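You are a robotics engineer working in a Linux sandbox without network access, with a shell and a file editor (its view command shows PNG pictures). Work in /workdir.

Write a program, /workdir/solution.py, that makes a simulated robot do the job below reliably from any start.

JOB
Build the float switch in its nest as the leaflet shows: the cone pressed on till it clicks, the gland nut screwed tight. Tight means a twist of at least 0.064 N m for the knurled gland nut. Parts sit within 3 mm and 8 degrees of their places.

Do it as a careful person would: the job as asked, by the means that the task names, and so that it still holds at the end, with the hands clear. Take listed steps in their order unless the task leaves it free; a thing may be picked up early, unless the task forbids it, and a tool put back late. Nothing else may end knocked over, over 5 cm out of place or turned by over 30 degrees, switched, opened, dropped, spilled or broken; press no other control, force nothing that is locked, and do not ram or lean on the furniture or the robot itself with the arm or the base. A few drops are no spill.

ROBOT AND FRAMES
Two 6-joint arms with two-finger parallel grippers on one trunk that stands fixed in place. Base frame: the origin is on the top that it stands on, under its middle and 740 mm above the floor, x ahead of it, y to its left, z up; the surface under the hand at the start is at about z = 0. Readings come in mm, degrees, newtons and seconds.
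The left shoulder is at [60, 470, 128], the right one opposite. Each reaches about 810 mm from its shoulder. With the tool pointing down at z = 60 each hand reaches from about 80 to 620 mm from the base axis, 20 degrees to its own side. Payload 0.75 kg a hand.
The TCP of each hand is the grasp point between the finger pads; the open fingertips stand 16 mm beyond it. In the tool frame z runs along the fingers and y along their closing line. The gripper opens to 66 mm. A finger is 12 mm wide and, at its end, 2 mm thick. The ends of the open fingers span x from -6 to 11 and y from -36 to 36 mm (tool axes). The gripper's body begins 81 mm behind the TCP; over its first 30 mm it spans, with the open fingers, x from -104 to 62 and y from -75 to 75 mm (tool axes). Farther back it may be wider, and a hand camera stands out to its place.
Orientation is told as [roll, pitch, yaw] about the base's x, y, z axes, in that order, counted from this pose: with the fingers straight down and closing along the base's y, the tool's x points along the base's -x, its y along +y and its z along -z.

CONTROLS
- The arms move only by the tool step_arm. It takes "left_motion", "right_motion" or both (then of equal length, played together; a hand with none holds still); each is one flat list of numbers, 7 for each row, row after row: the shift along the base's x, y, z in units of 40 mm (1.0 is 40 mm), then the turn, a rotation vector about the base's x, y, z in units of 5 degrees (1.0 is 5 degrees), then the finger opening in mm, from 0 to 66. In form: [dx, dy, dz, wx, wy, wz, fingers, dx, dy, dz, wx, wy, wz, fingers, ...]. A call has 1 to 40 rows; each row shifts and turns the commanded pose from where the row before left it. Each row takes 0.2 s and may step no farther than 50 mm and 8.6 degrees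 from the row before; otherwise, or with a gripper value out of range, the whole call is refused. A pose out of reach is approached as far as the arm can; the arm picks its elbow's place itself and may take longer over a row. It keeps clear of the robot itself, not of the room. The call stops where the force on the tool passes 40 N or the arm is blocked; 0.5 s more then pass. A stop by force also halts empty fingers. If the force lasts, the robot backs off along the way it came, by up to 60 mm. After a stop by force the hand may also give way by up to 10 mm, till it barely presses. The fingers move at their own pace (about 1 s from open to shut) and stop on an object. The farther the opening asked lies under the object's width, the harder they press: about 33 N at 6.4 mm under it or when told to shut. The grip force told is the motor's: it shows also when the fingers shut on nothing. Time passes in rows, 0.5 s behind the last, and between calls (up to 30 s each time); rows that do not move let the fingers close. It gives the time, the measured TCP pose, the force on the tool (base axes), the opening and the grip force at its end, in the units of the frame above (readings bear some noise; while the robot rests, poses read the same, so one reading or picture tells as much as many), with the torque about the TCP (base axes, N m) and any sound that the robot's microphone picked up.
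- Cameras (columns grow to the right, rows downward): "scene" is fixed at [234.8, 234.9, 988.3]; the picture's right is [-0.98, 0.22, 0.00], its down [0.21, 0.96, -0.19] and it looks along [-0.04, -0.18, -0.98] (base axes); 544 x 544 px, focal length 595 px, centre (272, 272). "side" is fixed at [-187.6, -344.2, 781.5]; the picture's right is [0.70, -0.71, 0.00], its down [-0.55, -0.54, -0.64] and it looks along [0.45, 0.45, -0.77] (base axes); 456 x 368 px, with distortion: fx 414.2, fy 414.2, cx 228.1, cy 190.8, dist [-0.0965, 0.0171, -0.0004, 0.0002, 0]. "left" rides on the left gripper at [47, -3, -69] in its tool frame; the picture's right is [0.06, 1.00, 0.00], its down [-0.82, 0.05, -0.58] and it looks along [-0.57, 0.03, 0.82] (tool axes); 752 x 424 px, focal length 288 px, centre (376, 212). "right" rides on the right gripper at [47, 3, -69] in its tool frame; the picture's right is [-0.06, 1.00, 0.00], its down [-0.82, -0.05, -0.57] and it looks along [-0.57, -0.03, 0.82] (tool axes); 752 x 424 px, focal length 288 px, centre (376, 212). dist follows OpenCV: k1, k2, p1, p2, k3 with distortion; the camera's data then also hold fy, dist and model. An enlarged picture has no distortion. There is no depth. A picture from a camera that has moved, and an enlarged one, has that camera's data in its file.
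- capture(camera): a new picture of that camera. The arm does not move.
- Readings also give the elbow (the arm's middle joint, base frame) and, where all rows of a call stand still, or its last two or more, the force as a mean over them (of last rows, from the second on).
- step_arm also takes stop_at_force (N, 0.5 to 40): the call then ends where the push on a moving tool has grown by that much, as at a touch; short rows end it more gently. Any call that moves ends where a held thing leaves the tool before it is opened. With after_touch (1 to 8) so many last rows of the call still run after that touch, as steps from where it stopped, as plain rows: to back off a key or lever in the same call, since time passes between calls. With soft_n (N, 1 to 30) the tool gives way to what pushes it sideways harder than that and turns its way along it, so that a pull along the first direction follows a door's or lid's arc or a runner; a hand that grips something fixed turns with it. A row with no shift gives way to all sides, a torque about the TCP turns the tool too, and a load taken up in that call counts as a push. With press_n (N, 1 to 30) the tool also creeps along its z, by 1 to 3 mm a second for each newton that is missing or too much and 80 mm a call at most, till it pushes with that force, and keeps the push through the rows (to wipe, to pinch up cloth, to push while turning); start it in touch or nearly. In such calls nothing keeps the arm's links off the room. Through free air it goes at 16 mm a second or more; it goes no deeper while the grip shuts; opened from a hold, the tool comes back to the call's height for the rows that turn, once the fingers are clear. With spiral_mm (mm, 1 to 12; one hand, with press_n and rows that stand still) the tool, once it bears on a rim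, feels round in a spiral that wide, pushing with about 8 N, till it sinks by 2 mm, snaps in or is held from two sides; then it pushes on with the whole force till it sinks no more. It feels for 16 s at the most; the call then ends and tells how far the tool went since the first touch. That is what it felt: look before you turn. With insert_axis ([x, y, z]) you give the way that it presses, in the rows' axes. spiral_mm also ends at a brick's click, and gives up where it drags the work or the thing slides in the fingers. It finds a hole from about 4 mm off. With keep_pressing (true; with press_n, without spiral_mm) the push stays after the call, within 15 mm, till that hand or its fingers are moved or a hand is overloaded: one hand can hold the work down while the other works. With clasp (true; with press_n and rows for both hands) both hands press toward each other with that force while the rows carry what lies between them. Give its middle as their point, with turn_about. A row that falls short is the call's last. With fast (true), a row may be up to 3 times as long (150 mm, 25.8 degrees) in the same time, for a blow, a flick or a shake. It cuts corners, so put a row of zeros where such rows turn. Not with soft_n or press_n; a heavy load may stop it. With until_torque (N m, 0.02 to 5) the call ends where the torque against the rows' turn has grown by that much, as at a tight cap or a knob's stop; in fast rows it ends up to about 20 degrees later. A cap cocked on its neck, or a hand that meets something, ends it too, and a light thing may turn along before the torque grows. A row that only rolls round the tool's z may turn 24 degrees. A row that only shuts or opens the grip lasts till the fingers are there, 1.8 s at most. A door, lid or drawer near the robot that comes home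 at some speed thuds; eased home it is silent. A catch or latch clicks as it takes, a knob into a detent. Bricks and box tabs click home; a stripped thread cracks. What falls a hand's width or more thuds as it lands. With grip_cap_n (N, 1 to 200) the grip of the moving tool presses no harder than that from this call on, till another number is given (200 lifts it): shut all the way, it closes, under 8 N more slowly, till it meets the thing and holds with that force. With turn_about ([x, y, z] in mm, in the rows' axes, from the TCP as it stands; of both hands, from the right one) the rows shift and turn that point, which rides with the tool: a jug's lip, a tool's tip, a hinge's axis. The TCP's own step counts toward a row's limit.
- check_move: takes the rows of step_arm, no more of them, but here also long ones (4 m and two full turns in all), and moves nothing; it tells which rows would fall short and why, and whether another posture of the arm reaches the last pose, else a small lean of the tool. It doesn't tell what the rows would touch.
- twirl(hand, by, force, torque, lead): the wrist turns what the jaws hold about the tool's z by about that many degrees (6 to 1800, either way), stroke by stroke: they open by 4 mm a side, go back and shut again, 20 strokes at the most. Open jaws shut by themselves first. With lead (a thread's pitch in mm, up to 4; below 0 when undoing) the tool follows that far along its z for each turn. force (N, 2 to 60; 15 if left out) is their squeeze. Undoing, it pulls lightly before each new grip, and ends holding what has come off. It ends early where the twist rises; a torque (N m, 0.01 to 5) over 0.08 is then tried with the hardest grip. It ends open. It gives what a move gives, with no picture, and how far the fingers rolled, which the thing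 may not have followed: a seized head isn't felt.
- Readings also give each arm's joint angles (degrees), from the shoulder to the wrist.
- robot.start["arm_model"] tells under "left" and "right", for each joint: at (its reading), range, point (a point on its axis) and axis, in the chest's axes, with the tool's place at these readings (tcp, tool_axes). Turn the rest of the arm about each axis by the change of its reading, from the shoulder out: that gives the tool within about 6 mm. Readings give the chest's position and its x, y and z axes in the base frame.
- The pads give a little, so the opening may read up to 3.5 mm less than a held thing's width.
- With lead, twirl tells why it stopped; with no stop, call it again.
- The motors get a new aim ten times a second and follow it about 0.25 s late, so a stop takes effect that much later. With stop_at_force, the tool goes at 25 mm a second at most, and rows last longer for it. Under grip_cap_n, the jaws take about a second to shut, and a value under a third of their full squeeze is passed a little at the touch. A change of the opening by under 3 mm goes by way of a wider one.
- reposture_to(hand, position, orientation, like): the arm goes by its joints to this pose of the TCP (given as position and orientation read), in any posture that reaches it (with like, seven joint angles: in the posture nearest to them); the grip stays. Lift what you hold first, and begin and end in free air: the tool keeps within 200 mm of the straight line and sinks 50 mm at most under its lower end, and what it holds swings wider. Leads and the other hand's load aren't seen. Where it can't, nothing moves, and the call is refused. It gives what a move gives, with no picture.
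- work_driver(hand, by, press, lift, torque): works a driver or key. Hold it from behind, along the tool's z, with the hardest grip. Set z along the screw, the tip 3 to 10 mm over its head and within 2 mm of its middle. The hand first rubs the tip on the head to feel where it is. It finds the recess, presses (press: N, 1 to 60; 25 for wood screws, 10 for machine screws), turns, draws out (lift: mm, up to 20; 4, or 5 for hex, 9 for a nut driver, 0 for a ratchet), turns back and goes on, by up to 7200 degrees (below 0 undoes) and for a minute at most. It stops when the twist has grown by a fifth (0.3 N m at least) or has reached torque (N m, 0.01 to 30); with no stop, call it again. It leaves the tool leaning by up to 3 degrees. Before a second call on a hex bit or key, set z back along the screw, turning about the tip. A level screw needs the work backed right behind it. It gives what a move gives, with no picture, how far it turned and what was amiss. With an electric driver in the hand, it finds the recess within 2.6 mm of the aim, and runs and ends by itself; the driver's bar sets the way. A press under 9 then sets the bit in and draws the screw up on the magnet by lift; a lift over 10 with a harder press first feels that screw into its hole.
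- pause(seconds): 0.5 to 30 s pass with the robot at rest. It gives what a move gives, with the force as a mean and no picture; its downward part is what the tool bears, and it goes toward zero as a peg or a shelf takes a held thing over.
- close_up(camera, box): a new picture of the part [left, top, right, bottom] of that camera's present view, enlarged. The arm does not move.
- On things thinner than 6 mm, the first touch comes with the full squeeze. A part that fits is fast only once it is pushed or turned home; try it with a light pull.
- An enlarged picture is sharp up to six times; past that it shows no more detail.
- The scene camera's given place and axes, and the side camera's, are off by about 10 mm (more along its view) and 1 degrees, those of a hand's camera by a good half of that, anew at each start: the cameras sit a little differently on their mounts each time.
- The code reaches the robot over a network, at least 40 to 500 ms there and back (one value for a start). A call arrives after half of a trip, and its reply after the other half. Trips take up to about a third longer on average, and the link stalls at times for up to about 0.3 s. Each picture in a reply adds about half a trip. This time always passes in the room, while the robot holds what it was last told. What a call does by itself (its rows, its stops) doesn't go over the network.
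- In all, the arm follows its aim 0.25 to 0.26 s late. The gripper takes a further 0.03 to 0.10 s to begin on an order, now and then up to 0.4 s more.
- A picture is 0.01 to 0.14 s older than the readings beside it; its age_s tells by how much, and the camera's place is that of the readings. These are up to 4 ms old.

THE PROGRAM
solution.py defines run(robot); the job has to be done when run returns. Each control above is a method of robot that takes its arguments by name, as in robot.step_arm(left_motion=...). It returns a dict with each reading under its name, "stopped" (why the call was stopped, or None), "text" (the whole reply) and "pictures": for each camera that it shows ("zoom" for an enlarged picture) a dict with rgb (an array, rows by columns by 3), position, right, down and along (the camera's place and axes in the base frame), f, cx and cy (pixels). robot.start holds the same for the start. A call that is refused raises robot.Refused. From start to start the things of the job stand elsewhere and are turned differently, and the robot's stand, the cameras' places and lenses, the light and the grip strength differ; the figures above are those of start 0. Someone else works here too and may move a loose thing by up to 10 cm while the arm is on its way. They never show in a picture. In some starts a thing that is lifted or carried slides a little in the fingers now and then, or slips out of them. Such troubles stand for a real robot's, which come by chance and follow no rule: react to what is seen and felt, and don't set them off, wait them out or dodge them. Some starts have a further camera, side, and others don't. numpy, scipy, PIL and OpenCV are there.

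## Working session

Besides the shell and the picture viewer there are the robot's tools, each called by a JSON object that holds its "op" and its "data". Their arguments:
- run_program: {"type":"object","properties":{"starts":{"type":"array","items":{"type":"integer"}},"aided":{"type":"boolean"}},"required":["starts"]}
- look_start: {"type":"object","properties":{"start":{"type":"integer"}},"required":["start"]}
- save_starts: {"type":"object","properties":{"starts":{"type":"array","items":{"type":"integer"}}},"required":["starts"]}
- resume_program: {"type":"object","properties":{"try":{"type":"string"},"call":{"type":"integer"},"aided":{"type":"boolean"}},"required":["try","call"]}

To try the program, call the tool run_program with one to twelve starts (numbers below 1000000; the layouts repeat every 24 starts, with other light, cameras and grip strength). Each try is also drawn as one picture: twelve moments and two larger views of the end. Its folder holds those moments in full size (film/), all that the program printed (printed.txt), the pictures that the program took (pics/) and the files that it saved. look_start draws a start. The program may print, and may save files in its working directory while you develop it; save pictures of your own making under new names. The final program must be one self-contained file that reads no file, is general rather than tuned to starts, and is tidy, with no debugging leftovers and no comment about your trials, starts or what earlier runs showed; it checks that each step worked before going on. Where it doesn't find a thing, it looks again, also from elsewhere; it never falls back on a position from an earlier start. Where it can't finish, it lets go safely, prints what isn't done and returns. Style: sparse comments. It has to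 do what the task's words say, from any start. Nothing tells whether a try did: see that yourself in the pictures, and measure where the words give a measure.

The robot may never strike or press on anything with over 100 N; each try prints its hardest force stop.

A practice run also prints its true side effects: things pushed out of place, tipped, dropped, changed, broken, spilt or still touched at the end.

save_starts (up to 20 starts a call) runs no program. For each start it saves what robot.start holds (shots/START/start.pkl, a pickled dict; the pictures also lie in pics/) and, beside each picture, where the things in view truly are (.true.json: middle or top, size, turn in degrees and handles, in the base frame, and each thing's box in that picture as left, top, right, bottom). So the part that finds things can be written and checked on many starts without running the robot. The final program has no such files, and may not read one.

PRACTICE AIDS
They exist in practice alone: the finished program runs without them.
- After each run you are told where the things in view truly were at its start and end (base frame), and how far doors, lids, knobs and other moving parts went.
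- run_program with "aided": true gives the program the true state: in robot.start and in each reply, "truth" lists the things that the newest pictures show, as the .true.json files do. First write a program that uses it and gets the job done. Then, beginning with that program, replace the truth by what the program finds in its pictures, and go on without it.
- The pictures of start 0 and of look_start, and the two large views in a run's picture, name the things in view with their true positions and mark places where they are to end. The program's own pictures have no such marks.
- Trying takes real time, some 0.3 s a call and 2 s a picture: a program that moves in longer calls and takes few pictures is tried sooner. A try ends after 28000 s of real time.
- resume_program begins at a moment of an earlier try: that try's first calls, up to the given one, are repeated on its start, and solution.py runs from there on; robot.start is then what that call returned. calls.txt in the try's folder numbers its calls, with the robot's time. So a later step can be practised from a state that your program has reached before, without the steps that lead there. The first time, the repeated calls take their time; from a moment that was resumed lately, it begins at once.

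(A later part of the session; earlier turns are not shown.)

```bash
cd /workdir && cat dev/h_job.py
```

```text
# ---------------------------------------------------------------- the job

YAWS = np.arange(36) * 10 * DEG
LEANS = np.array([0, 12, -12, 24, -24, 34, -34]) * DEG
PITCH = 1.5
FREE_TURN = 5.7 * 360 * DEG  # the nut runs this far down the stub before it can bear
TWIST = 0.10  # N m beyond the friction of wrist and thread
CREEP = 5 * DEG  # the float turns along by about this much while the nut is screwed on


def grip_pose(name, place, yaw, lean):
    tips = PARTS[name].tips + 4 * abs(math.sin(lean))
    return pointing_down(place.p + UP * tips, yaw, lean) @ Pose((0 if name == "nut" else -1.5, 0, -16))


class Job:
    def __init__(self, robot):
        self.bench = Bench(robot)
        self.practised, self.tried, self.done = set(), [], []
        self.arm = self.bench.arms["left"]
        self.carried = None
        self.turned, self.twists, self.bearing = 0.0, [], False

    # -- getting to know the bench

    def begin(self):
        bench = self.bench
        bench.sight_mast()
        bench.sight_leaflet()
        for arm in bench.arms.values():
            bench.sight_fingers(arm, bench.pictures[arm.side])
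        bench.survey(["nest", *PARTS])
        if bench.missing("nest"):
            raise Failed("the nest isn't to be seen")

    def practise(self, arm):
        """Looks at the nest from three sides, which shows the errors of this arm's joints and camera."""
        bench, taken, seen = self.bench, [], 0
        for far in (140, 105, 105, 170, 130, 200):
            poses = [pointing_down(bench.place("nest").p + UP * 10, yaw, lean) @ Pose((-5, 0, -far))
                     for yaw in YAWS for lean in LEANS]
            stances = np.array([arm.linkage.stance(pose) for pose in poses])
            clear = bench.room(arm).clearance(stances)
            novelty = np.min([abs(wrap(stances[:, 3] - s[3])) + 2 * abs(stances[:, 4] - s[4]) for s in taken] or [0], 0)
            merit = np.minimum(clear, 35 if seen else 60) + 12 * np.minimum(novelty, 2) - 20 * abs(stances[:, 4])
            k = np.argmax(np.where(clear > 15, merit, clear - 100))
            if clear[k] < 10:
                continue
            bench.travel(arm, poses[k], comfort=50 if seen else 70)
            if not taken:
                bench.sight_fingers(arm)
            taken.append(stances[k])
            seen += bool(bench.sight(arm.side, "nest", 3))
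            if seen == 3:
                self.practised.add(arm.side)
                bench.sight_leaflet()
                return
        raise Failed(f"the {arm.side} hand's camera doesn't make out the nest")

    # -- choosing a grip

    def clearances(self, arm, name, poses, rises, without):
        """The least clearance of each pose on its way straight up."""
        room = self.bench.room(arm, PARTS[name].opening, (None, None), without, alone=True)
        stances = np.array([arm.linkage.stance(pose) for pose in poses])
        return np.min([room.clearance(stances + [0, 0, rise, 0, 0]) for rise in rises], 0)

    def pick_clearances(self, arm, name, place, lean):
        poses = [grip_pose(name, place, yaw, lean) for yaw in YAWS]
        if name not in self.bench.built:
            return self.clearances(arm, name, poses, (0, 12, 25, 50), [name])
        off_centre = place.p - self.bench.place("nest").p
        beside = np.array([36 - 5 * abs(off_centre[:2] @ pose.R[:2, 1]) for pose in poses])
        return np.minimum(self.clearances(arm, name, poses, (0, 12, 25, 50), ["nest", *self.bench.built]), beside)

    def seat(self, name):
        return self.bench.place("nest") @ upright(UP * PARTS[name].seat, CREEP)

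    def hover(self, name):
        """How far over its seat a part clears what is built."""
        return max([20] + [PARTS[n].seat + PARTS[n].height for n in self.done]) + 14 - PARTS[name].seat

    def fit_clearances(self, arm, name, poses):
        rise = self.hover(name)
        return self.clearances(arm, name, poses, (0, rise / 2, rise), ["nest", *self.bench.built])

    def sweep(self, arm):
        """The widest run of rolls, first and last, in which a hand can turn the nut."""
        rolls = np.arange(155, -156, -10) * DEG
        bearing = arm.linkage.stance(self.seat("nut"))[0]
        poses = [grip_pose("nut", self.seat("nut"), bearing + roll, 0) for roll in rolls]
        runs, count = ndimage.label(self.fit_clearances(arm, "nut", poses) > 12)
        rolls = max([rolls[:1]] + [rolls[runs == k + 1] for k in range(count)], key=len)
        return rolls[0], rolls[-1]

    def choose(self, name, place, to_fit=True):
        """The grip (arm, yaw, lean) that leaves most room at the part and at the nest, and that room."""
        options = []
        for arm in self.bench.arms.values():
            for lean in LEANS[:1 if to_fit and name in ("cone", "nut") else None]:
                room = pick = self.pick_clearances(arm, name, place, lean)
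                if to_fit and pick.max() > -50:
                    there = self.fit_clearances(arm, name, [grip_pose(name, self.seat(name), y, lean) for y in YAWS])
                    steps = round((self.seat(name).yaw - place.yaw) / (10 * DEG))
                    turned = np.maximum(np.roll(there, -steps), np.roll(there, 18 - steps))
                    room = np.minimum(pick, turned if name == "carrier" else there.max())
                    if name == "nut":
                        room = np.minimum(room, 12 * (np.subtract(*self.sweep(arm)) - 0.5))
                merit = np.minimum(room, 30) + 0.05 * pick - 30 * abs(lean) + 2 * (arm.side in self.practised)
                for tried in self.tried:
                    if tried[0] is arm:
                        merit = merit - 12 * np.exp(-(wrap(YAWS - tried[1]) / 0.6) ** 2)
                k = np.argmax(merit)
                options.append((merit[k], room[k], (arm, YAWS[k], lean)))
        _, room, grip = max(options, key=lambda option: option[0])
        return grip, room

    # -- picking up and setting down

    def pick(self, name, to_fit=True):
        """Picks a part up. Tells whether the grip will also do at the nest."""
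        bench, part = self.bench, PARTS[name]
        while True:
            if bench.missing(name):
                bench.survey([name])
            if bench.missing(name):
                raise Failed(f"the {part.title} isn't to be seen")
            planned = bench.place(name)
            (arm, yaw, lean), room = self.choose(name, planned, to_fit)
            if to_fit and room < 6:
                return self.pick(name, False)
            if room < 0:
                raise Failed(f"no hand gets at the {part.title}")
            self.arm = arm
            bench.park(bench.other(arm))
            if arm.side in self.practised:
                break
            self.practise(arm)
        self.tried.append((arm, yaw))
        arm.opening = part.opening
        over = part.height - part.tips
        bench.travel(arm, grip_pose(name, planned, yaw, lean).shifted(UP * max(over + 28, 62 - part.tips)))
        place = self.look_at(arm, name, 20)
        if norm((place.p - planned.p)[:2]) > 20:
            raise Failed(f"the {part.title} has been moved")
        arm.settle(grip_pose(name, place, yaw, lean).shifted(UP * (over + 7)), 2.0, slop=3)
        place = self.look_at(arm, name, 4)
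        goal = grip_pose(name, place, yaw, lean)
        arm.settle(goal.shifted(UP * (over + 4)), 1.2, slop=6)
        arm.straight(goal.shifted(UP), 6)
        arm.settle(goal, 0.9)
        arm.set_fingers(0)
        hold = arm.pose.inv() @ upright(place.p, place.yaw)
        arm.held, arm.hold = name, hold.shifted([0, -hold(UP * part.tips)[1], 0])
        bench.loose.pop(name, None)
        bench.built.pop(name, None)
        self.check_hold(arm)
        arm.straight(arm.pose.shifted(UP * 25), 8)
        self.check_hold(arm)
        return to_fit

    def look_at(self, arm, name, margin):
        place = self.bench.sight(arm.side, name, margin)
        if not place:
            self.bench.loose.pop(name, None)
            raise Failed(f"the {PARTS[name].title} isn't where it was")
        return place

    def check_hold(self, arm):
        part = PARTS[arm.held]
        if not part.width - 5 < arm.gap < part.width + 2:
            arm.held = None
            raise Failed(f"the {part.title} isn't in the fingers")

    def feel_hold(self, arm, view=None):
        """Measures how the part lies in the fingers."""
        name, part = arm.held, PARTS[arm.held]
        self.check_hold(arm)
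        if name == "ball":
            return
        view = view or self.bench.view(arm.side, (arm.pose @ arm.hold)(cube(UP * part.height / 2, part.radius + 15)))
        tool, seen = arm.pose, view.camera
        hiders = [(solids, tool.inv() @ pose) for solids, pose in self.bench.hiders(arm.side, name, tool.p)]
        view.camera = tool.inv() @ seen
        found = max((fit(view, SHAPES[name], arm.hold, np.array([2, 0.7, 2, 0.012, 0.04, 0.02]) * wide, hiders, 80)
                     for wide in (1, [2.5, 1, 2.5, 1, 3, 3])), key=lambda f: f.support)
        view.camera = seen
        if found.support > 0.3:
            arm.hold = found.pose

    def let_go(self, arm):
        part = PARTS[arm.held]
        arm.set_fingers(min(part.width + 7, 66))
        arm.held = None
        arm.straight(arm.pose.shifted(UP * (part.height - part.tips + 20)), 6)

    def set_down(self, arm):
        """Stands the held part on the mat, where it can be picked up for the nest."""
        bench, name, options = self.bench, arm.held, []
        self.feel_hold(arm)
        for spot in bench.free_spots()[:60:2]:
            poses = [upright(spot, yaw) @ arm.hold.inv() for yaw in YAWS]
            clear = self.clearances(arm, name, poses, (0, 25, 50), [])
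            clear = np.minimum(clear, 40) - 2 * abs(np.array([arm.linkage.stance(p)[3] for p in poses]) - arm.stance[3])
            room = min(clear.max(), self.choose(name, Pose(spot))[1]) if clear.max() > 10 else clear.max() - 100
            options.append((room, upright(spot, YAWS[np.argmax(clear)])))
            if room > 25:
                break
        room, place = max(options or [(-999, None)], key=lambda option: option[0])
        if room < -100:
            raise Failed(f"there is no room to set the {PARTS[name].title} down")
        bench.travel(arm, place.shifted(UP * 25) @ arm.hold.inv())
        self.feel_hold(arm)
        arm.settle(place.shifted(UP * 5) @ arm.hold.inv(), 3.0, slop=4)
        arm.straight(place.shifted(-UP * 1.5) @ arm.hold.inv(), 2)
        self.check_hold(arm)
        felt = Fit(upright((arm.pose @ arm.hold).p * [1, 1, 0], place.yaw), information=np.diag([0.3, 0.3, 0, 0, 0, 300]))
        bench.enter(arm.side, name, bench.calibration.camera(arm.side), felt, True)
        self.let_go(arm)
        self.look_at(arm, name, 12)

    # -- fitting

    def landmark(self, arm, view, name, target):
        """Gives a part's seat as this arm sees it, going by the nearest thing under it that shows well."""
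        bench = self.bench
        shift = target.p - self.seat(name).p
        for mark in (n for n in dict.fromkeys([PARTS[name].onto, "cup", "nest"]) if n == "nest" or n in self.done):
            place = bench.place(mark)
            found = fit(view, SHAPES[mark], place.shifted(shift), [2.5, 2.5, 0.7, 0.005, 0.005, 0.01],
                        bench.hiders(arm.side, mark, place.p), 80)
            if found.support > 0.35 and found.count > 60:
                level = min(PARTS[name].mouth - place.p[2], 20 if mark == "nest" else PARTS[mark].height)
                x, y, _ = found.pose(UP * level)
                return Pose((x, y, PARTS[name].seat + (found.pose.p - place.p)[2] / 2), target.R)

    def take_aim(self, arm, target):
        """Looks at the held part and at what it goes into."""
        name, part = arm.held, PARTS[arm.held]
        foot = (arm.pose @ arm.hold).p
        around = np.vstack([cube(foot + UP * part.height / 2, np.array([part.radius + 6] * 2 + [part.height / 2])),
                            cube(target.p * [1, 1, 0] + UP * 15, np.array([50, 50, 8]))])
        view = self.bench.view(arm.side, around)
        self.feel_hold(arm, view)
        target = self.landmark(arm, view, name, target)
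        if not target:
            raise Failed(f"the seat of the {part.title} doesn't show")
        return target

    def bring(self, arm):
        """Carries the held part over its seat. Gives the seat's pose."""
        name, seat = arm.held, self.seat(arm.held)
        yaws = seat.yaw + np.array([0, math.pi]) if name == "carrier" else YAWS
        poses = [upright(seat.p, yaw) @ arm.hold.inv() for yaw in yaws]
        rolls = np.array([arm.linkage.stance(pose)[3] for pose in poses])
        clear = self.fit_clearances(arm, name, poses)
        merit = np.minimum(clear, 45) - 2 * abs(rolls - arm.stance[3])
        if name == "nut":
            merit = -abs(rolls - self.sweep(arm)[0]) - 10 * (clear < 12)
        target = upright(seat.p, yaws[np.argmax(merit)])
        self.bench.travel(arm, target.shifted(UP * self.hover(name)) @ arm.hold.inv())
        return self.take_aim(arm, target)

    def line_up(self, arm, target):
        """Holds the part just over the mouth of its seat, upright and centred."""
        name, part = arm.held, PARTS[arm.held]
        above = UP * (part.mouth - part.seat + 3.5)
        if self.hover(name) > above[2] + 15:
            arm.settle(target.shifted(UP * self.hover(name)) @ arm.hold.inv(), 1.5, arm.hold.p, 4)
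        for tolerance in (1.0, 0.5, 0.5):
            arm.settle(target.shifted(above) @ arm.hold.inv(), tolerance, arm.hold.p, 2)
            before = target.p - arm.hold.p
            target = self.take_aim(arm, target)
            if norm(target.p - arm.hold.p - before) < 1.5:
                break
        arm.settle(target.shifted(above) @ arm.hold.inv(), 0.8 if name == "ball" else 0.45, arm.hold.p, 2.5)
        return target

    def insert(self, arm, target):
        """Lowers the part into its seat. Tells whether it got there."""
        name, part = arm.held, PARTS[arm.held]
        end = {"ball": part.mouth - 2, "nut": part.mouth - 2}.get(name, part.seat) - part.seat

        def short():
            return (arm.pose @ arm.hold).p[2] - target.p[2] - end

        mouth = target.shifted(UP * (part.mouth - part.seat - 1.5))
        arm.nudge(mouth.p - (arm.pose @ arm.hold).p, 1.5)
        if name != "ball":
            arm.straight(target.shifted(UP * (end - 1)) @ arm.hold.inv(), 2.5)
        for force in {"ball": (), "cone": (12, 22), "nut": (4,)}.get(name, (3, 8)):
            if arm.heard if name == "cone" else short() < 1.0:
                break
            arm.bear(force)
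        if arm.strain.any():
            arm.bear(0)
        self.feel_hold(arm)
        return arm.heard if name == "cone" else short() < 2.8

    def fit_in(self, arm):
        name, part = arm.held, PARTS[arm.held]
        self.carried, arm.heard = name, False
        target = self.bring(arm)
        for _ in range(3):
            target = self.line_up(arm, target)
            if self.insert(arm, target):
                break
            arm.straight(target.shifted(UP * (part.mouth - part.seat + 6)) @ arm.hold.inv(), 4)
            target = self.take_aim(arm, target)
        else:
            raise Failed(f"the {part.title} doesn't go home")
        if name == "nut" and tilt_of(arm.pose.R @ DOWN) < 2.5 * DEG and norm(arm.hold.p[:2]) < 1.5:
            self.turn_nut(arm)
        self.let_go(arm)
        if not self.inspect(arm, name):
            raise Failed(f"the {part.title} doesn't sit in its place")

    def overlook(self, arm, name):
        """Takes the hand's camera over a part's seat, and then over it from other sides. Gives the pictures."""
        part, taken = PARTS[name], []
        top = self.bench.place("nest").p + UP * max(part.seat + part.height, part.mouth)
        poses = [pointing_down(top, yaw) @ Pose((-24, 0, -62)) for yaw in YAWS]
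        stances = np.array([arm.linkage.stance(pose) for pose in poses])
        for _ in range(3):
            clear = self.bench.room(arm).clearance(stances)
            wish = np.min([abs(stances[:, 3] - roll) for roll in taken], 0) if taken else -abs(stances[:, 3] - arm.stance[3])
            k = np.argmax(np.where(clear > 20, np.minimum(wish, 1.5), clear - 100))
            taken.append(stances[k, 3])
            self.bench.travel(arm, poses[k])
            yield self.bench.view(arm.side, cube(top / [1, 1, 2], np.array([50, 50, top[2] / 2])))

    def inspect(self, arm, name):
        """Tells whether a part sits in its place. One that lies askew there is noted as such."""
        bench, part = self.bench, PARTS[name]
        for view in self.overlook(arm, name):
            bench.built[name] = due = upright(UP * (part.seat + (self.nut_rise() if name == "nut" else 0)), CREEP)
            place = bench.place(name)
            seat = self.landmark(arm, view, name, self.seat(name))
            del bench.built[name]
            if not seat:
                continue
            place = place.shifted(seat.p - self.seat(name).p)
            if name == "ball":
                ring = np.array([(math.cos(a), math.sin(a), 0) for a in YAWS])
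                inner, rim = (np.median(view.sample(view.project(place.p + points)[None])[..., 1])
                              for points in (ring * 3 + UP * 19, ring * 12 + UP * (part.mouth - part.seat)))
                found = Fit(place, float(inner > 0.3 * rim))
            else:
                hiders = bench.hiders(arm.side, name, place.p)
                found = max((fit(view, SHAPES[name], place, spread, hiders, 80)
                             for spread in ([1, 1, 1.5, 0.02, 0.02, 0.05], [3, 3, 6, 0.08, 0.08, 0.1])), key=lambda f: f.support)
            if found.support > 0.33:
                home = norm(found.pose.p - place.p) < 2.8 and tilt_of(found.pose.R) < 6 * DEG
                if home and (name != "cone" or arm.heard):
                    bench.built[name] = due
                    return True
                bench.built[name] = due @ place.inv() @ found.pose
        return False

    # -- the nut

    def nut_rise(self):
        return PITCH * max(FREE_TURN - self.turned, 0) / (2 * math.pi)

    def turn_nut(self, arm):
        """One stroke. The hand's push keeps the float from turning in its nest. Tells whether the nut is tight."""
        last, tight = self.sweep(arm)[1], False
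        if not self.bearing:
            arm.bear(14)
            before = arm.stance[3]
            free = arm.bear(14, min(before - last, FREE_TURN - self.turned), until_torque=0.07)
            self.turned += before - arm.stance[3]
            self.bearing = not free or self.turned > FREE_TURN - 5 * DEG
            self.twists.append(arm.twist)
        if self.bearing:
            arm.bear(20)
        while self.bearing and not tight and arm.stance[3] > last:
            arm.send(arm.rows_to([arm.q + arm.lag + np.eye(6)[5] * 3.5 * DEG]))
            self.turned += 3.5 * DEG
            self.twists.append(arm.twist)
            tight = len(self.twists) > 3 and np.mean(self.twists[-3:]) > min(np.median(self.twists), 0.08) + TWIST
        arm.bear(0)
        return tight

    def tighten(self):
        bench, arm, nut = self.bench, self.arm, PARTS["nut"]
        first = self.sweep(arm)[0]
        yaw = arm.linkage.stance(self.seat("nut"))[0] + first
        arm.opening = nut.width + 10
        above = grip_pose("nut", self.seat("nut").shifted(UP * (self.nut_rise() + 30)), yaw, 0)
        bench.travel(arm, above)
        seat = self.landmark(arm, bench.view(arm.side, cube(above.p * [1, 1, 0.4], 55)), "nut", self.seat("nut"))
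        if not seat:
            raise Failed("the cone doesn't show")
        arm.settle(grip_pose("nut", seat.shifted(UP * (self.nut_rise() + 18)), yaw, 0), 1.2, slop=4)
        while self.turned < 1.5 * FREE_TURN:
            arm.settle(grip_pose("nut", seat.shifted(UP * self.nut_rise()), yaw, 0), 1.0, slop=2)
            arm.set_fingers(0)
            if abs(arm.gap - nut.width + 1) > 3:
                raise Failed("the gland nut isn't in the fingers")
            tight = self.turn_nut(arm)
            arm.set_fingers(nut.width + 10)
            if tight:
                arm.straight(arm.pose.shifted(UP * 35), 6)
                if not self.inspect(arm, "nut"):
                    raise Failed("the gland nut isn't down on the cone")
                return
            arm.bear(0, arm.stance[3] - first)
        raise Failed("the gland nut doesn't get tight")

    # -- the steps

    def back_off(self):
        """After a mishap: lifts the hand clear, and sets down what it holds."""
        arm = self.arm
        if not arm.held:
            arm.set_fingers(max(arm.opening, min(arm.gap + 8, 66)))
        if arm.pose.p[2] < 150:
            arm.straight(arm.pose.shifted(UP * min(160 - arm.pose.p[2], 50)), 6)
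        if arm.held:
            self.set_down(arm)

    def attempt(self, step, *parts):
        """Does a step, and after a mishap does it again."""
        self.tried = []
        for left in reversed(range(6)):
            try:
                if self.tried or left < 5:
                    self.back_off()
                return step(*parts)
            except Failed as mishap:
                if not left:
                    raise
                print(f"{mishap}; trying again")

    def clear_nest(self):
        if "ball" in self.bench.built:
            self.pick("ball", False)
            self.set_down(self.arm)

    def add(self, name):
        if self.carried == name and self.bench.missing(name) and self.inspect(self.arm, name):
            return
        self.carried = None
        for _ in range(3):
            if self.pick(name):
                return self.fit_in(self.arm)
            self.set_down(self.arm)
        raise Failed(f"no grip on the {PARTS[name].title} will do at the nest")

    def run(self):
        if not self.done:
            self.attempt(self.begin)
            self.attempt(self.clear_nest)
        for name in PARTS:
            if name not in self.done:
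                self.attempt(self.add, name)
                self.done.append(name)
        self.attempt(self.tighten)
        self.bench.park(self.arm)


def run(robot):
    Job(robot).run()
```

```bash
cd /workdir && cat dev/a_geom.py dev/b_models.py dev/e_arm.py
```

```text
"""Builds the float switch: cup, ball guide, ball, switch carrier, gasket, cone, gland nut."""
import math
from collections import namedtuple

import cv2
import numpy as np
from scipy import ndimage
from scipy.spatial import ConvexHull
from scipy.spatial.transform import Rotation

UP = np.array([0.0, 0.0, 1.0])
DOWN = np.diag([-1.0, 1.0, -1.0])
DEG = math.pi / 180


class Failed(Exception):
    pass


# ---------------------------------------------------------------- geometry

def turn(v):
    return cv2.Rodrigues(np.asarray(v, float))[0]


def unturn(R):
    return Rotation.from_matrix(R).as_rotvec()


def unit(v):
    return v / np.maximum(np.linalg.norm(v, axis=-1, keepdims=True), 1e-12)


def norm(v):
    return float(np.linalg.norm(v))


def wrap(a, period=2 * math.pi):
    return (a + period / 2) % period - period / 2


def swing(a, b):
    """The shortest rotation that takes direction a to direction b."""
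    axis = np.cross(a, b)
    return turn(unit(axis) * math.atan2(norm(axis), a @ b))


def tilt_of(R):
    return math.acos(min(1.0, max(-1.0, R[2, 2])))


class Pose:
    def __init__(self, p=(0, 0, 0), R=None):
        self.p = np.array(p, float)
        self.R = np.eye(3) if R is None else np.array(R, float)

    def __matmul__(self, other):
        return Pose(self.R @ other.p + self.p, self.R @ other.R)

    def __call__(self, points):
        return np.asarray(points, float) @ self.R.T + self.p

    def inv(self):
        return Pose(-self.R.T @ self.p, self.R.T)

    def shifted(self, d):
        return Pose(self.p + d, self.R)

    def moved(self, d):
        return Pose(self.p + d[:3], turn(d[3:]) @ self.R)

    def to(self, other):
        return np.r_[other.p - self.p, unturn(other.R @ self.R.T)]

    @property
    def yaw(self):
        return math.atan2(self.R[1, 0], self.R[0, 0])


def upright(p, yaw=0.0):
    return Pose(p, turn(UP * yaw))


def pointing_down(p, yaw, lean=0.0):
    return Pose(p, turn(UP * yaw) @ DOWN @ turn((0, lean, 0)))


class Lathe:
    """A solid of revolution. Its closed profile (r, z) runs anticlockwise; smooth corners show only in outline."""

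    def __init__(self, colour, profile, smooth=()):
        self.colour = colour
        self.a = np.array(profile, float)
        self.b = np.roll(self.a, -1, 0)
        self.normal = unit((self.b - self.a)[:, ::-1] * [1, -1])
        self.corner = unit(self.normal + np.roll(self.normal, 1, 0))
        self.smooth = smooth

    def edges(self, eye, step):
        """Points, tangents and outward normals of the creases and of the outline seen from eye."""
        out = []

        def add(rz, phi, n, tangent=None):
            c, s, o = np.cos(phi), np.sin(phi), np.ones_like(phi)
            t = [-s, c, 0 * o] if tangent is None else [tangent[0] * c, tangent[0] * s, tangent[1] * o]
            out.append(np.column_stack([rz[0] * c, rz[0] * s, rz[1] * o, *t, n[0] * c, n[0] * s, n[1] * o]))

        for i in np.flatnonzero(self.a[:, 0]):
            count = max(12, int(2 * math.pi * self.a[i, 0] / step))
            phi = np.arange(count) * 2 * math.pi / count
            if i in self.smooth:
                sight = np.column_stack([eye[0] * np.cos(phi) + eye[1] * np.sin(phi), eye[2] + 0 * phi]) - self.a[i]
                phi = phi[(sight @ self.normal[i]) * (sight @ self.normal[i - 1]) < 0]
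            add(self.a[i], phi, self.corner[i])
        far, bearing = max(math.hypot(eye[0], eye[1]), 1e-6), math.atan2(eye[1], eye[0])
        for a, b, n in zip(self.a, self.b, self.normal):
            if n[0] < 0.05:
                continue
            cos = (n @ a - n[1] * eye[2]) / (n[0] * far)
            if abs(cos) < 1:
                count = max(1, int(norm(b - a) / step))
                rz = (a + np.outer((np.arange(count) + 0.5) / count, b - a)).T
                for side in (-1, 1):
                    add(rz, np.full(count, bearing + side * math.acos(cos)), n, unit(b - a))
        return np.vstack(out)

    def depth(self, eye, rays):
        """How far each ray runs until it meets the solid."""
        best = np.full(len(rays), np.inf)
        dz, dd, od = rays[:, 2], (rays[:, :2] ** 2).sum(1), rays[:, :2] @ eye[:2]
        oo = eye[:2] @ eye[:2]
        with np.errstate(all="ignore"):
            for (r0, z0), (r1, z1) in zip(self.a, self.b):
                if z0 == z1:
                    t = (z0 - eye[2]) / dz
                    rr = oo + 2 * od * t + dd * t * t
                    hit = (rr >= min(r0, r1) ** 2) & (rr <= max(r0, r1) ** 2)
                    best = np.where(hit & (t > 0) & (t < best), t, best)
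                elif r0 or r1:
                    k = (r1 - r0) / (z1 - z0)
                    r = r0 + k * (eye[2] - z0)
                    qa, qb = dd - (k * dz) ** 2, od - r * k * dz
                    root = np.sqrt(qb * qb - qa * (oo - r * r))
                    for t in ((-qb - root) / qa, (-qb + root) / qa):
                        z = eye[2] + t * dz
                        hit = (z >= min(z0, z1)) & (z <= max(z0, z1))
                        best = np.where(hit & (t > 0) & (t < best), t, best)
        return best


class Sphere:
    def __init__(self, colour, radius, height):
        self.colour, self.radius, self.middle = colour, radius, UP * height

    def edges(self, eye, step):
        d = eye - self.middle
        k = self.radius / norm(d)
        phi = np.arange(0, 2 * math.pi, step / self.radius)
        R = swing(UP, unit(d))
        n = np.column_stack([np.cos(phi), np.sin(phi), 0 * phi]) * math.sqrt(1 - k * k) + UP * k
        t = np.column_stack([-np.sin(phi), np.cos(phi), 0 * phi])
        return np.hstack([self.middle + n @ R.T * self.radius, t @ R.T, n @ R.T])

    def depth(self, eye, rays):
        along = rays @ (self.middle - eye)
        inside = along ** 2 - norm(self.middle - eye) ** 2 + self.radius ** 2
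        return np.where(inside > 0, along - np.sqrt(np.abs(inside)), np.inf)


class Block:
    """The convex hull of some corners; lines names the corner pairs that show as edges."""

    def __init__(self, colour, corners, lines=()):
        self.colour, self.corners, self.lines = colour, np.array(corners, float), lines
        self.planes = np.unique(ConvexHull(self.corners).equations.round(6), axis=0)

    def edges(self, eye, step):
        out = [np.zeros((0, 9))]
        for i, j in self.lines:
            a, b = self.corners[i], self.corners[j]
            count = max(2, int(norm(b - a) / step))
            faces = np.abs(self.planes @ np.r_[(a + b) / 2, 1]) < 1e-3
            rest = np.r_[unit(b - a), unit(self.planes[faces, :3].sum(0))]
            out.append(np.hstack([a + np.outer((np.arange(count) + 0.5) / count, b - a), np.tile(rest, (count, 1))]))
        return np.vstack(out)

    def depth(self, eye, rays):
        slope = rays @ self.planes[:, :3].T
        t = -(self.planes @ np.r_[eye, 1]) / np.where(np.abs(slope) < 1e-9, 1e-9, slope)
        enter = np.where(slope < -1e-9, t, -np.inf).max(1)
        leave = np.where(slope >= -1e-9, t, np.inf).min(1)
        return np.where((enter < leave) & (enter > 0), enter, np.inf)


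def box(colour, x, y, z0, z1, lines=None):
    corners = [(sx * x, sy * y, z) for z in (z0, z1) for sx, sy in ((-1, -1), (1, -1), (1, 1), (-1, 1))]
    every = [(i, (i + 1) % 4) for i in range(4)] + [(i + 4, (i + 1) % 4 + 4) for i in range(4)]
    return Block(colour, corners, every + [(i, i + 4) for i in range(4)] if lines is None else lines)


def depth_of(things, eye, rays):
    """Distance along each ray to the nearest of things, a list of (solids, pose)."""
    best = np.full(len(rays), np.inf)
    for solids, pose in things:
        local_eye, local_rays = pose.inv()(eye), rays @ pose.R
        for solid in solids:
            best = np.minimum(best, solid.depth(local_eye, local_rays))
    return best


# ---------------------------------------------------------------- the things (mm, z = 0 at their foot)

SHAPES = {
    "nest": [box("grey", 55, 50, 0, 8), Lathe("grey", [(37, 8), (37, 19.3), (27.1, 19.3), (25.6, 17.8), (25.6, 8)])],
    "cup": [Lathe("orange", [(0, 0), (23.5, 0), (25, 1.5), (25, 14.5), (28, 14.5), (29.5, 16), (29.5, 34.2),
                             (26.3, 34.2), (26.3, 49), (25.3, 50), (23, 50), (23, 16), (14.3, 16), (14.3, 4), (0, 4)])],
    "guide": [Lathe("white", [(10.5, 0), (13, 0), (14, 0.8), (14, 49.2), (13, 50), (10.5, 50)])],
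    "ball": [Sphere("steel", 7.4, 13.5)],  # the part of it that doesn't mirror the mat
    "carrier": [Lathe("blue", [(14.3, 0), (19, 0), (19, 10.2), (0, 10.2), (0, 7), (14.3, 7)]),
                box("black", 13.8, 5.45, 10.2, 24.1)],
    "gasket": [Lathe("black", [(27.2, 0), (30, 0), (30, 8), (27.2, 8)])],
    "cone": [Lathe("orange", [(27, 0), (30, 0), (30, 26), (12.5, 49.4), (7.7, 49.4), (7.7, 59.3), (0, 59.3), (0, 45),
                              (27, 25)])],
    "nut": [Lathe("black", [(8, 0), (12.2, 0), (12.2, 14.2), (11, 16.5), (9.5, 19.5), (6, 22), (0, 22), (0, 12), (8, 12)],
                  smooth=(2, 3, 4, 5))],
    "rest": [box("tan", 22, 22, 0, 12)],
    "mast": [Lathe("grey", [(0, 0), (49.5, 0), (49.5, 40), (44, 46), (0, 46)], smooth=(2, 3))],
}

# tips: the fingertips' height when they grip it; seat, mouth: its foot's height when home, and where it begins to enter
Part = namedtuple("Part", "title radius height tips width opening onto seat mouth")
PARTS = {
    "cup": Part("float cup", 29.5, 50, 38, 52.6, 66, "nest", 8, 19.3),
    "guide": Part("ball guide", 14, 50, 40, 28, 42, "cup", 12, 24),
    "ball": Part("steel ball", 10, 20, 5, 20, 31, "guide", 12, 62),
    "carrier": Part("microswitch carrier", 19, 28, 4, 38, 52, "guide", 55, 62),
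    "gasket": Part("gasket", 30, 8, 2, 60, 66, "cup", 42.2, 58),
    "cone": Part("cone", 30, 60, 51, 15.4, 30, "cup", 50, 58),
    "nut": Part("gland nut", 12.5, 22, 4, 24.4, 38, "cone", 100, 109.3),
}

# How things look from afar, in the order of the search: colour, level, inner and outer radius
BLOBS = {"nest": ("grey", 8, 0, 52), "cup": ("orange", 28, 0, 29), "cone": ("orange", 25, 0, 29),
         "carrier": ("blue", 8, 0, 19), "guide": ("white", 35, 0, 13), "rest": ("tan", 10, 0, 20),
         "nut": ("dark", 10, 0, 11), "gasket": ("dark", 4, 26.5, 30.5), "ball": ("steel", 12, 0, 7)}


def fingers(gap):
    """The two fingers in the tool frame, and the blocks that carry them."""
    solids = []
    for side in (-1, 1):
        corners = [(7.65, 0, 16), (-2.45, 0, 16), (7.65, 1.3, 16), (-2.45, 1.3, 16),
                   (16.4, 4.4, -29), (-18.4, 4.4, -29), (16.4, 21.95, -29), (-18.4, 21.95, -29)]
        root = [(x, y, z) for x, z in ((12, -26), (19, -40), (19, -60), (-20, -29), (-32, -66)) for y in (6, 50)]
        for points, lines in ((corners, ((0, 1), (1, 5), (2, 6))), (root, ())):
            solids.append(Block("black", (np.array(points) + [0, gap / 2, 0]) * [1, side, 1], lines))
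    return solids

# ---------------------------------------------------------------- moving an arm

class Arm:
    """Drives one arm in true poses: its joints' zero offsets, their play and their softness are made up for."""
    STIFFNESS = np.array([43, 265, 227, 10, 37, 10.4])

    def __init__(self, robot, side):
        self.robot, self.side = robot, side
        self.linkage = Linkage(robot.start["arm_model"][side], np.array(robot.start["chest position"]))
        self.offsets, self.slack, self.strain = np.zeros((3, 6))
        self.opening = 66.0
        self.held, self.hold, self.heard = None, None, False
        self.read(robot.start)
        self.command = Pose(self.told.p, DOWN if norm(unturn(self.told.R @ DOWN)) < 3 * DEG else self.told.R)

    def read_pose(self, told):
        self.told, self.q = told, self.linkage.joints(told)

    def read(self, reply):
        R = Rotation.from_euler("xyz", reply[self.side + "_orientation"], degrees=True).as_matrix() @ DOWN
        self.read_pose(Pose(reply[self.side + "_position"], R))
        self.gap, self.force = reply[self.side + "_finger_gap"], np.array(reply[self.side + "_force"])
        self.twist = reply[self.side + "_moment"][2]
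        return reply

    @property
    def pose(self):
        return self.linkage.chain(self.q + self.offsets)[0]

    @property
    def stance(self):
        return self.linkage.stance(self.pose)

    @property
    def lag(self):
        return wrap(self.linkage.joints(self.command) - self.q)

    def play(self, q):
        radius = self.linkage.upper * math.cos(q[1]) + self.linkage.fore * math.cos(q[1] - q[2])
        return np.array([0.12, radius / 480, 0.3, 0.06, 0.08, 0.06]) * DEG

    def rows_to(self, orders):
        """The rows that lead the joints' commands through orders, each with the command that it leaves."""
        rows, last = [], self.command
        for order in orders:
            aim = self.linkage.chain(order)[0]
            step = last.to(aim)
            rolls = norm(step[:3]) < 0.3 and norm(np.cross(step[3:], aim.R[:, 2])) < 0.1 * DEG
            count = math.ceil(max(norm(step[:3]) / 48, norm(step[3:]) / (22 if rolls else 8.4) / DEG, 1e-6))
            rows += [[*step[:3] / 40 / count, *step[3:] / (5 * DEG) / count, self.opening]] * count
            last = aim
        return rows

    def send(self, rows, **options):
        for k in range(0, len(rows), 40):
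            motion = [float(v) for row in rows[k:k + 40] for v in row]
            reply = self.read(self.robot.step_arm(**{self.side + "_motion": motion}, **options))
            self.heard |= "snap" in reply["text"] or "click" in reply["text"]
            line = [self.command]
            for row in rows[k:k + 40]:
                step = np.array(row[:6]) * np.repeat([40, 5 * DEG], 3)
                line += [line[-1].moved(step * (n + 1) / 8) for n in range(8)] if reply["stopped"] else [line[-1].moved(step)]
            if reply["stopped"]:
                # After a stop the command stays on the rows' line, as far along as the tool got.
                self.command = min(line, key=lambda pose: norm(pose.to(self.told) * np.repeat([1, 100], 3)))
                return False
            self.command = line[-1]
        return True

    def still(self, count):
        return [[0] * 6 + [self.opening]] * count

    def steer(self, goals, **options):
        """Moves the joints through goals, given as their readings."""
        orders, q, sag = [], self.q, self.lag - self.slack
        for goal in goals:
            goal = q + wrap(goal - q)
            self.slack = np.where(np.abs(goal - q) > 0.02 * DEG, np.sign(goal - q) * self.play(goal), self.slack)
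            orders.append(goal + sag + self.slack)
            q = goal
        return self.send(self.rows_to(orders) + self.still(1), **options)

    def glide(self, poses, **options):
        return self.steer([self.linkage.joints(pose) - self.offsets for pose in poses], **options)

    def straight(self, goal, pace=10.0, **options):
        """Moves in a line, by pace mm a row at most."""
        start = self.pose
        step = start.to(goal)
        count = math.ceil(max(norm(step[:3]) / pace, norm(step[3:]) / (6 * DEG), 1e-6))
        return self.glide([start.moved(step * (k + 1) / count) for k in range(count)], **options)

    def jacobian(self):
        tool, axes, places = self.linkage.chain(self.q + self.offsets)
        return np.hstack([np.cross(axes, tool.p - places), axes]).T

    def nudge(self, shift, pace=10.0, joints=(0, 1, 2)):
        """Shifts the tool a little while the wrist, which moves in jerks, keeps still."""
        change, rows = np.zeros(6), slice(len(joints))
        change[list(joints)] = np.linalg.solve(self.jacobian()[rows][:, joints], shift[rows])
        count = math.ceil(norm(shift) / pace + 1e-6)
        return self.steer([self.q + change * (k + 1) / count for k in range(count)])

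    def path(self, corners, goal):
        """Poses a row apart along corner stances, slow at each corner, from the present pose to goal."""
        stances = []
        for a, b in zip(corners, corners[1:]):
            d = np.abs(b - a)
            twist = math.hypot(b[0] + b[3] - a[0] - a[3], 2 * d[4])
            span = max(math.hypot(d[0] * max(a[1], b[1]), *d[1:3]) / 34, twist / (7.5 * DEG))
            count = math.ceil(span + 2.5)
            speeds = np.minimum(np.minimum(np.arange(count), np.arange(count)[::-1]) + 0.7, 3)
            stances += list(a + np.outer(np.cumsum(speeds) / speeds.sum(), b - a))
        first, final = self.linkage.pose(corners[0]).to(self.pose), self.linkage.pose(corners[-1]).to(goal)
        shares = (np.arange(len(stances)) + 1) / len(stances)
        return [self.linkage.pose(s).moved((1 - t) * first + t * final) for s, t in zip(stances, shares)]

    def settle(self, goal, tolerance, at=(0, 0, 0), slop=1.5):
        """Closes in on goal with the point at (in the tool's frame). It may end too low by slop."""
        for attempt in range(7):
            miss, twist = goal(at) - self.pose(at), norm(self.pose.to(goal)[3:])
            level = -1.0 < miss[2] < slop
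            if norm(miss) > 6 or twist > (1.0 + 0.2 * attempt) * DEG:
                self.straight(goal)
            elif norm(miss[:2]) > tolerance or not level:
                self.nudge(miss, joints=(0, 2) if level else (0, 1, 2))
            else:
                return
        if norm(goal(at) - self.pose(at)) > 5:
            raise Failed(f"the {self.side} hand doesn't get to its place")

    def bear(self, force, roll=0.0, pace=21 * DEG, **options):
        """Sets the downward push (N) of a tool that rests on something, then rolls it by pace a row."""
        strain = self.jacobian()[2] * -force / 1000 / self.STIFFNESS
        slack = self.slack.copy()
        slack[1:3] = (np.sign(strain) * self.play(self.q))[1:3]
        order, change = self.q + self.lag, strain + slack - self.strain - self.slack
        self.strain, self.slack = strain, slack
        count = math.ceil(norm(self.jacobian()[:3] @ change) / 5 - 0.05)
        orders = [order + change * (k + 1) / count for k in range(count)]
        steps = math.ceil(abs(roll) / pace)
        orders += [order + change + np.eye(6)[5] * roll * (k + 1) / steps for k in range(steps)]
        return self.send(self.rows_to(orders) + self.still(1), **options)

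    def set_fingers(self, opening):
        self.opening = opening
        self.send(self.still(2))
```

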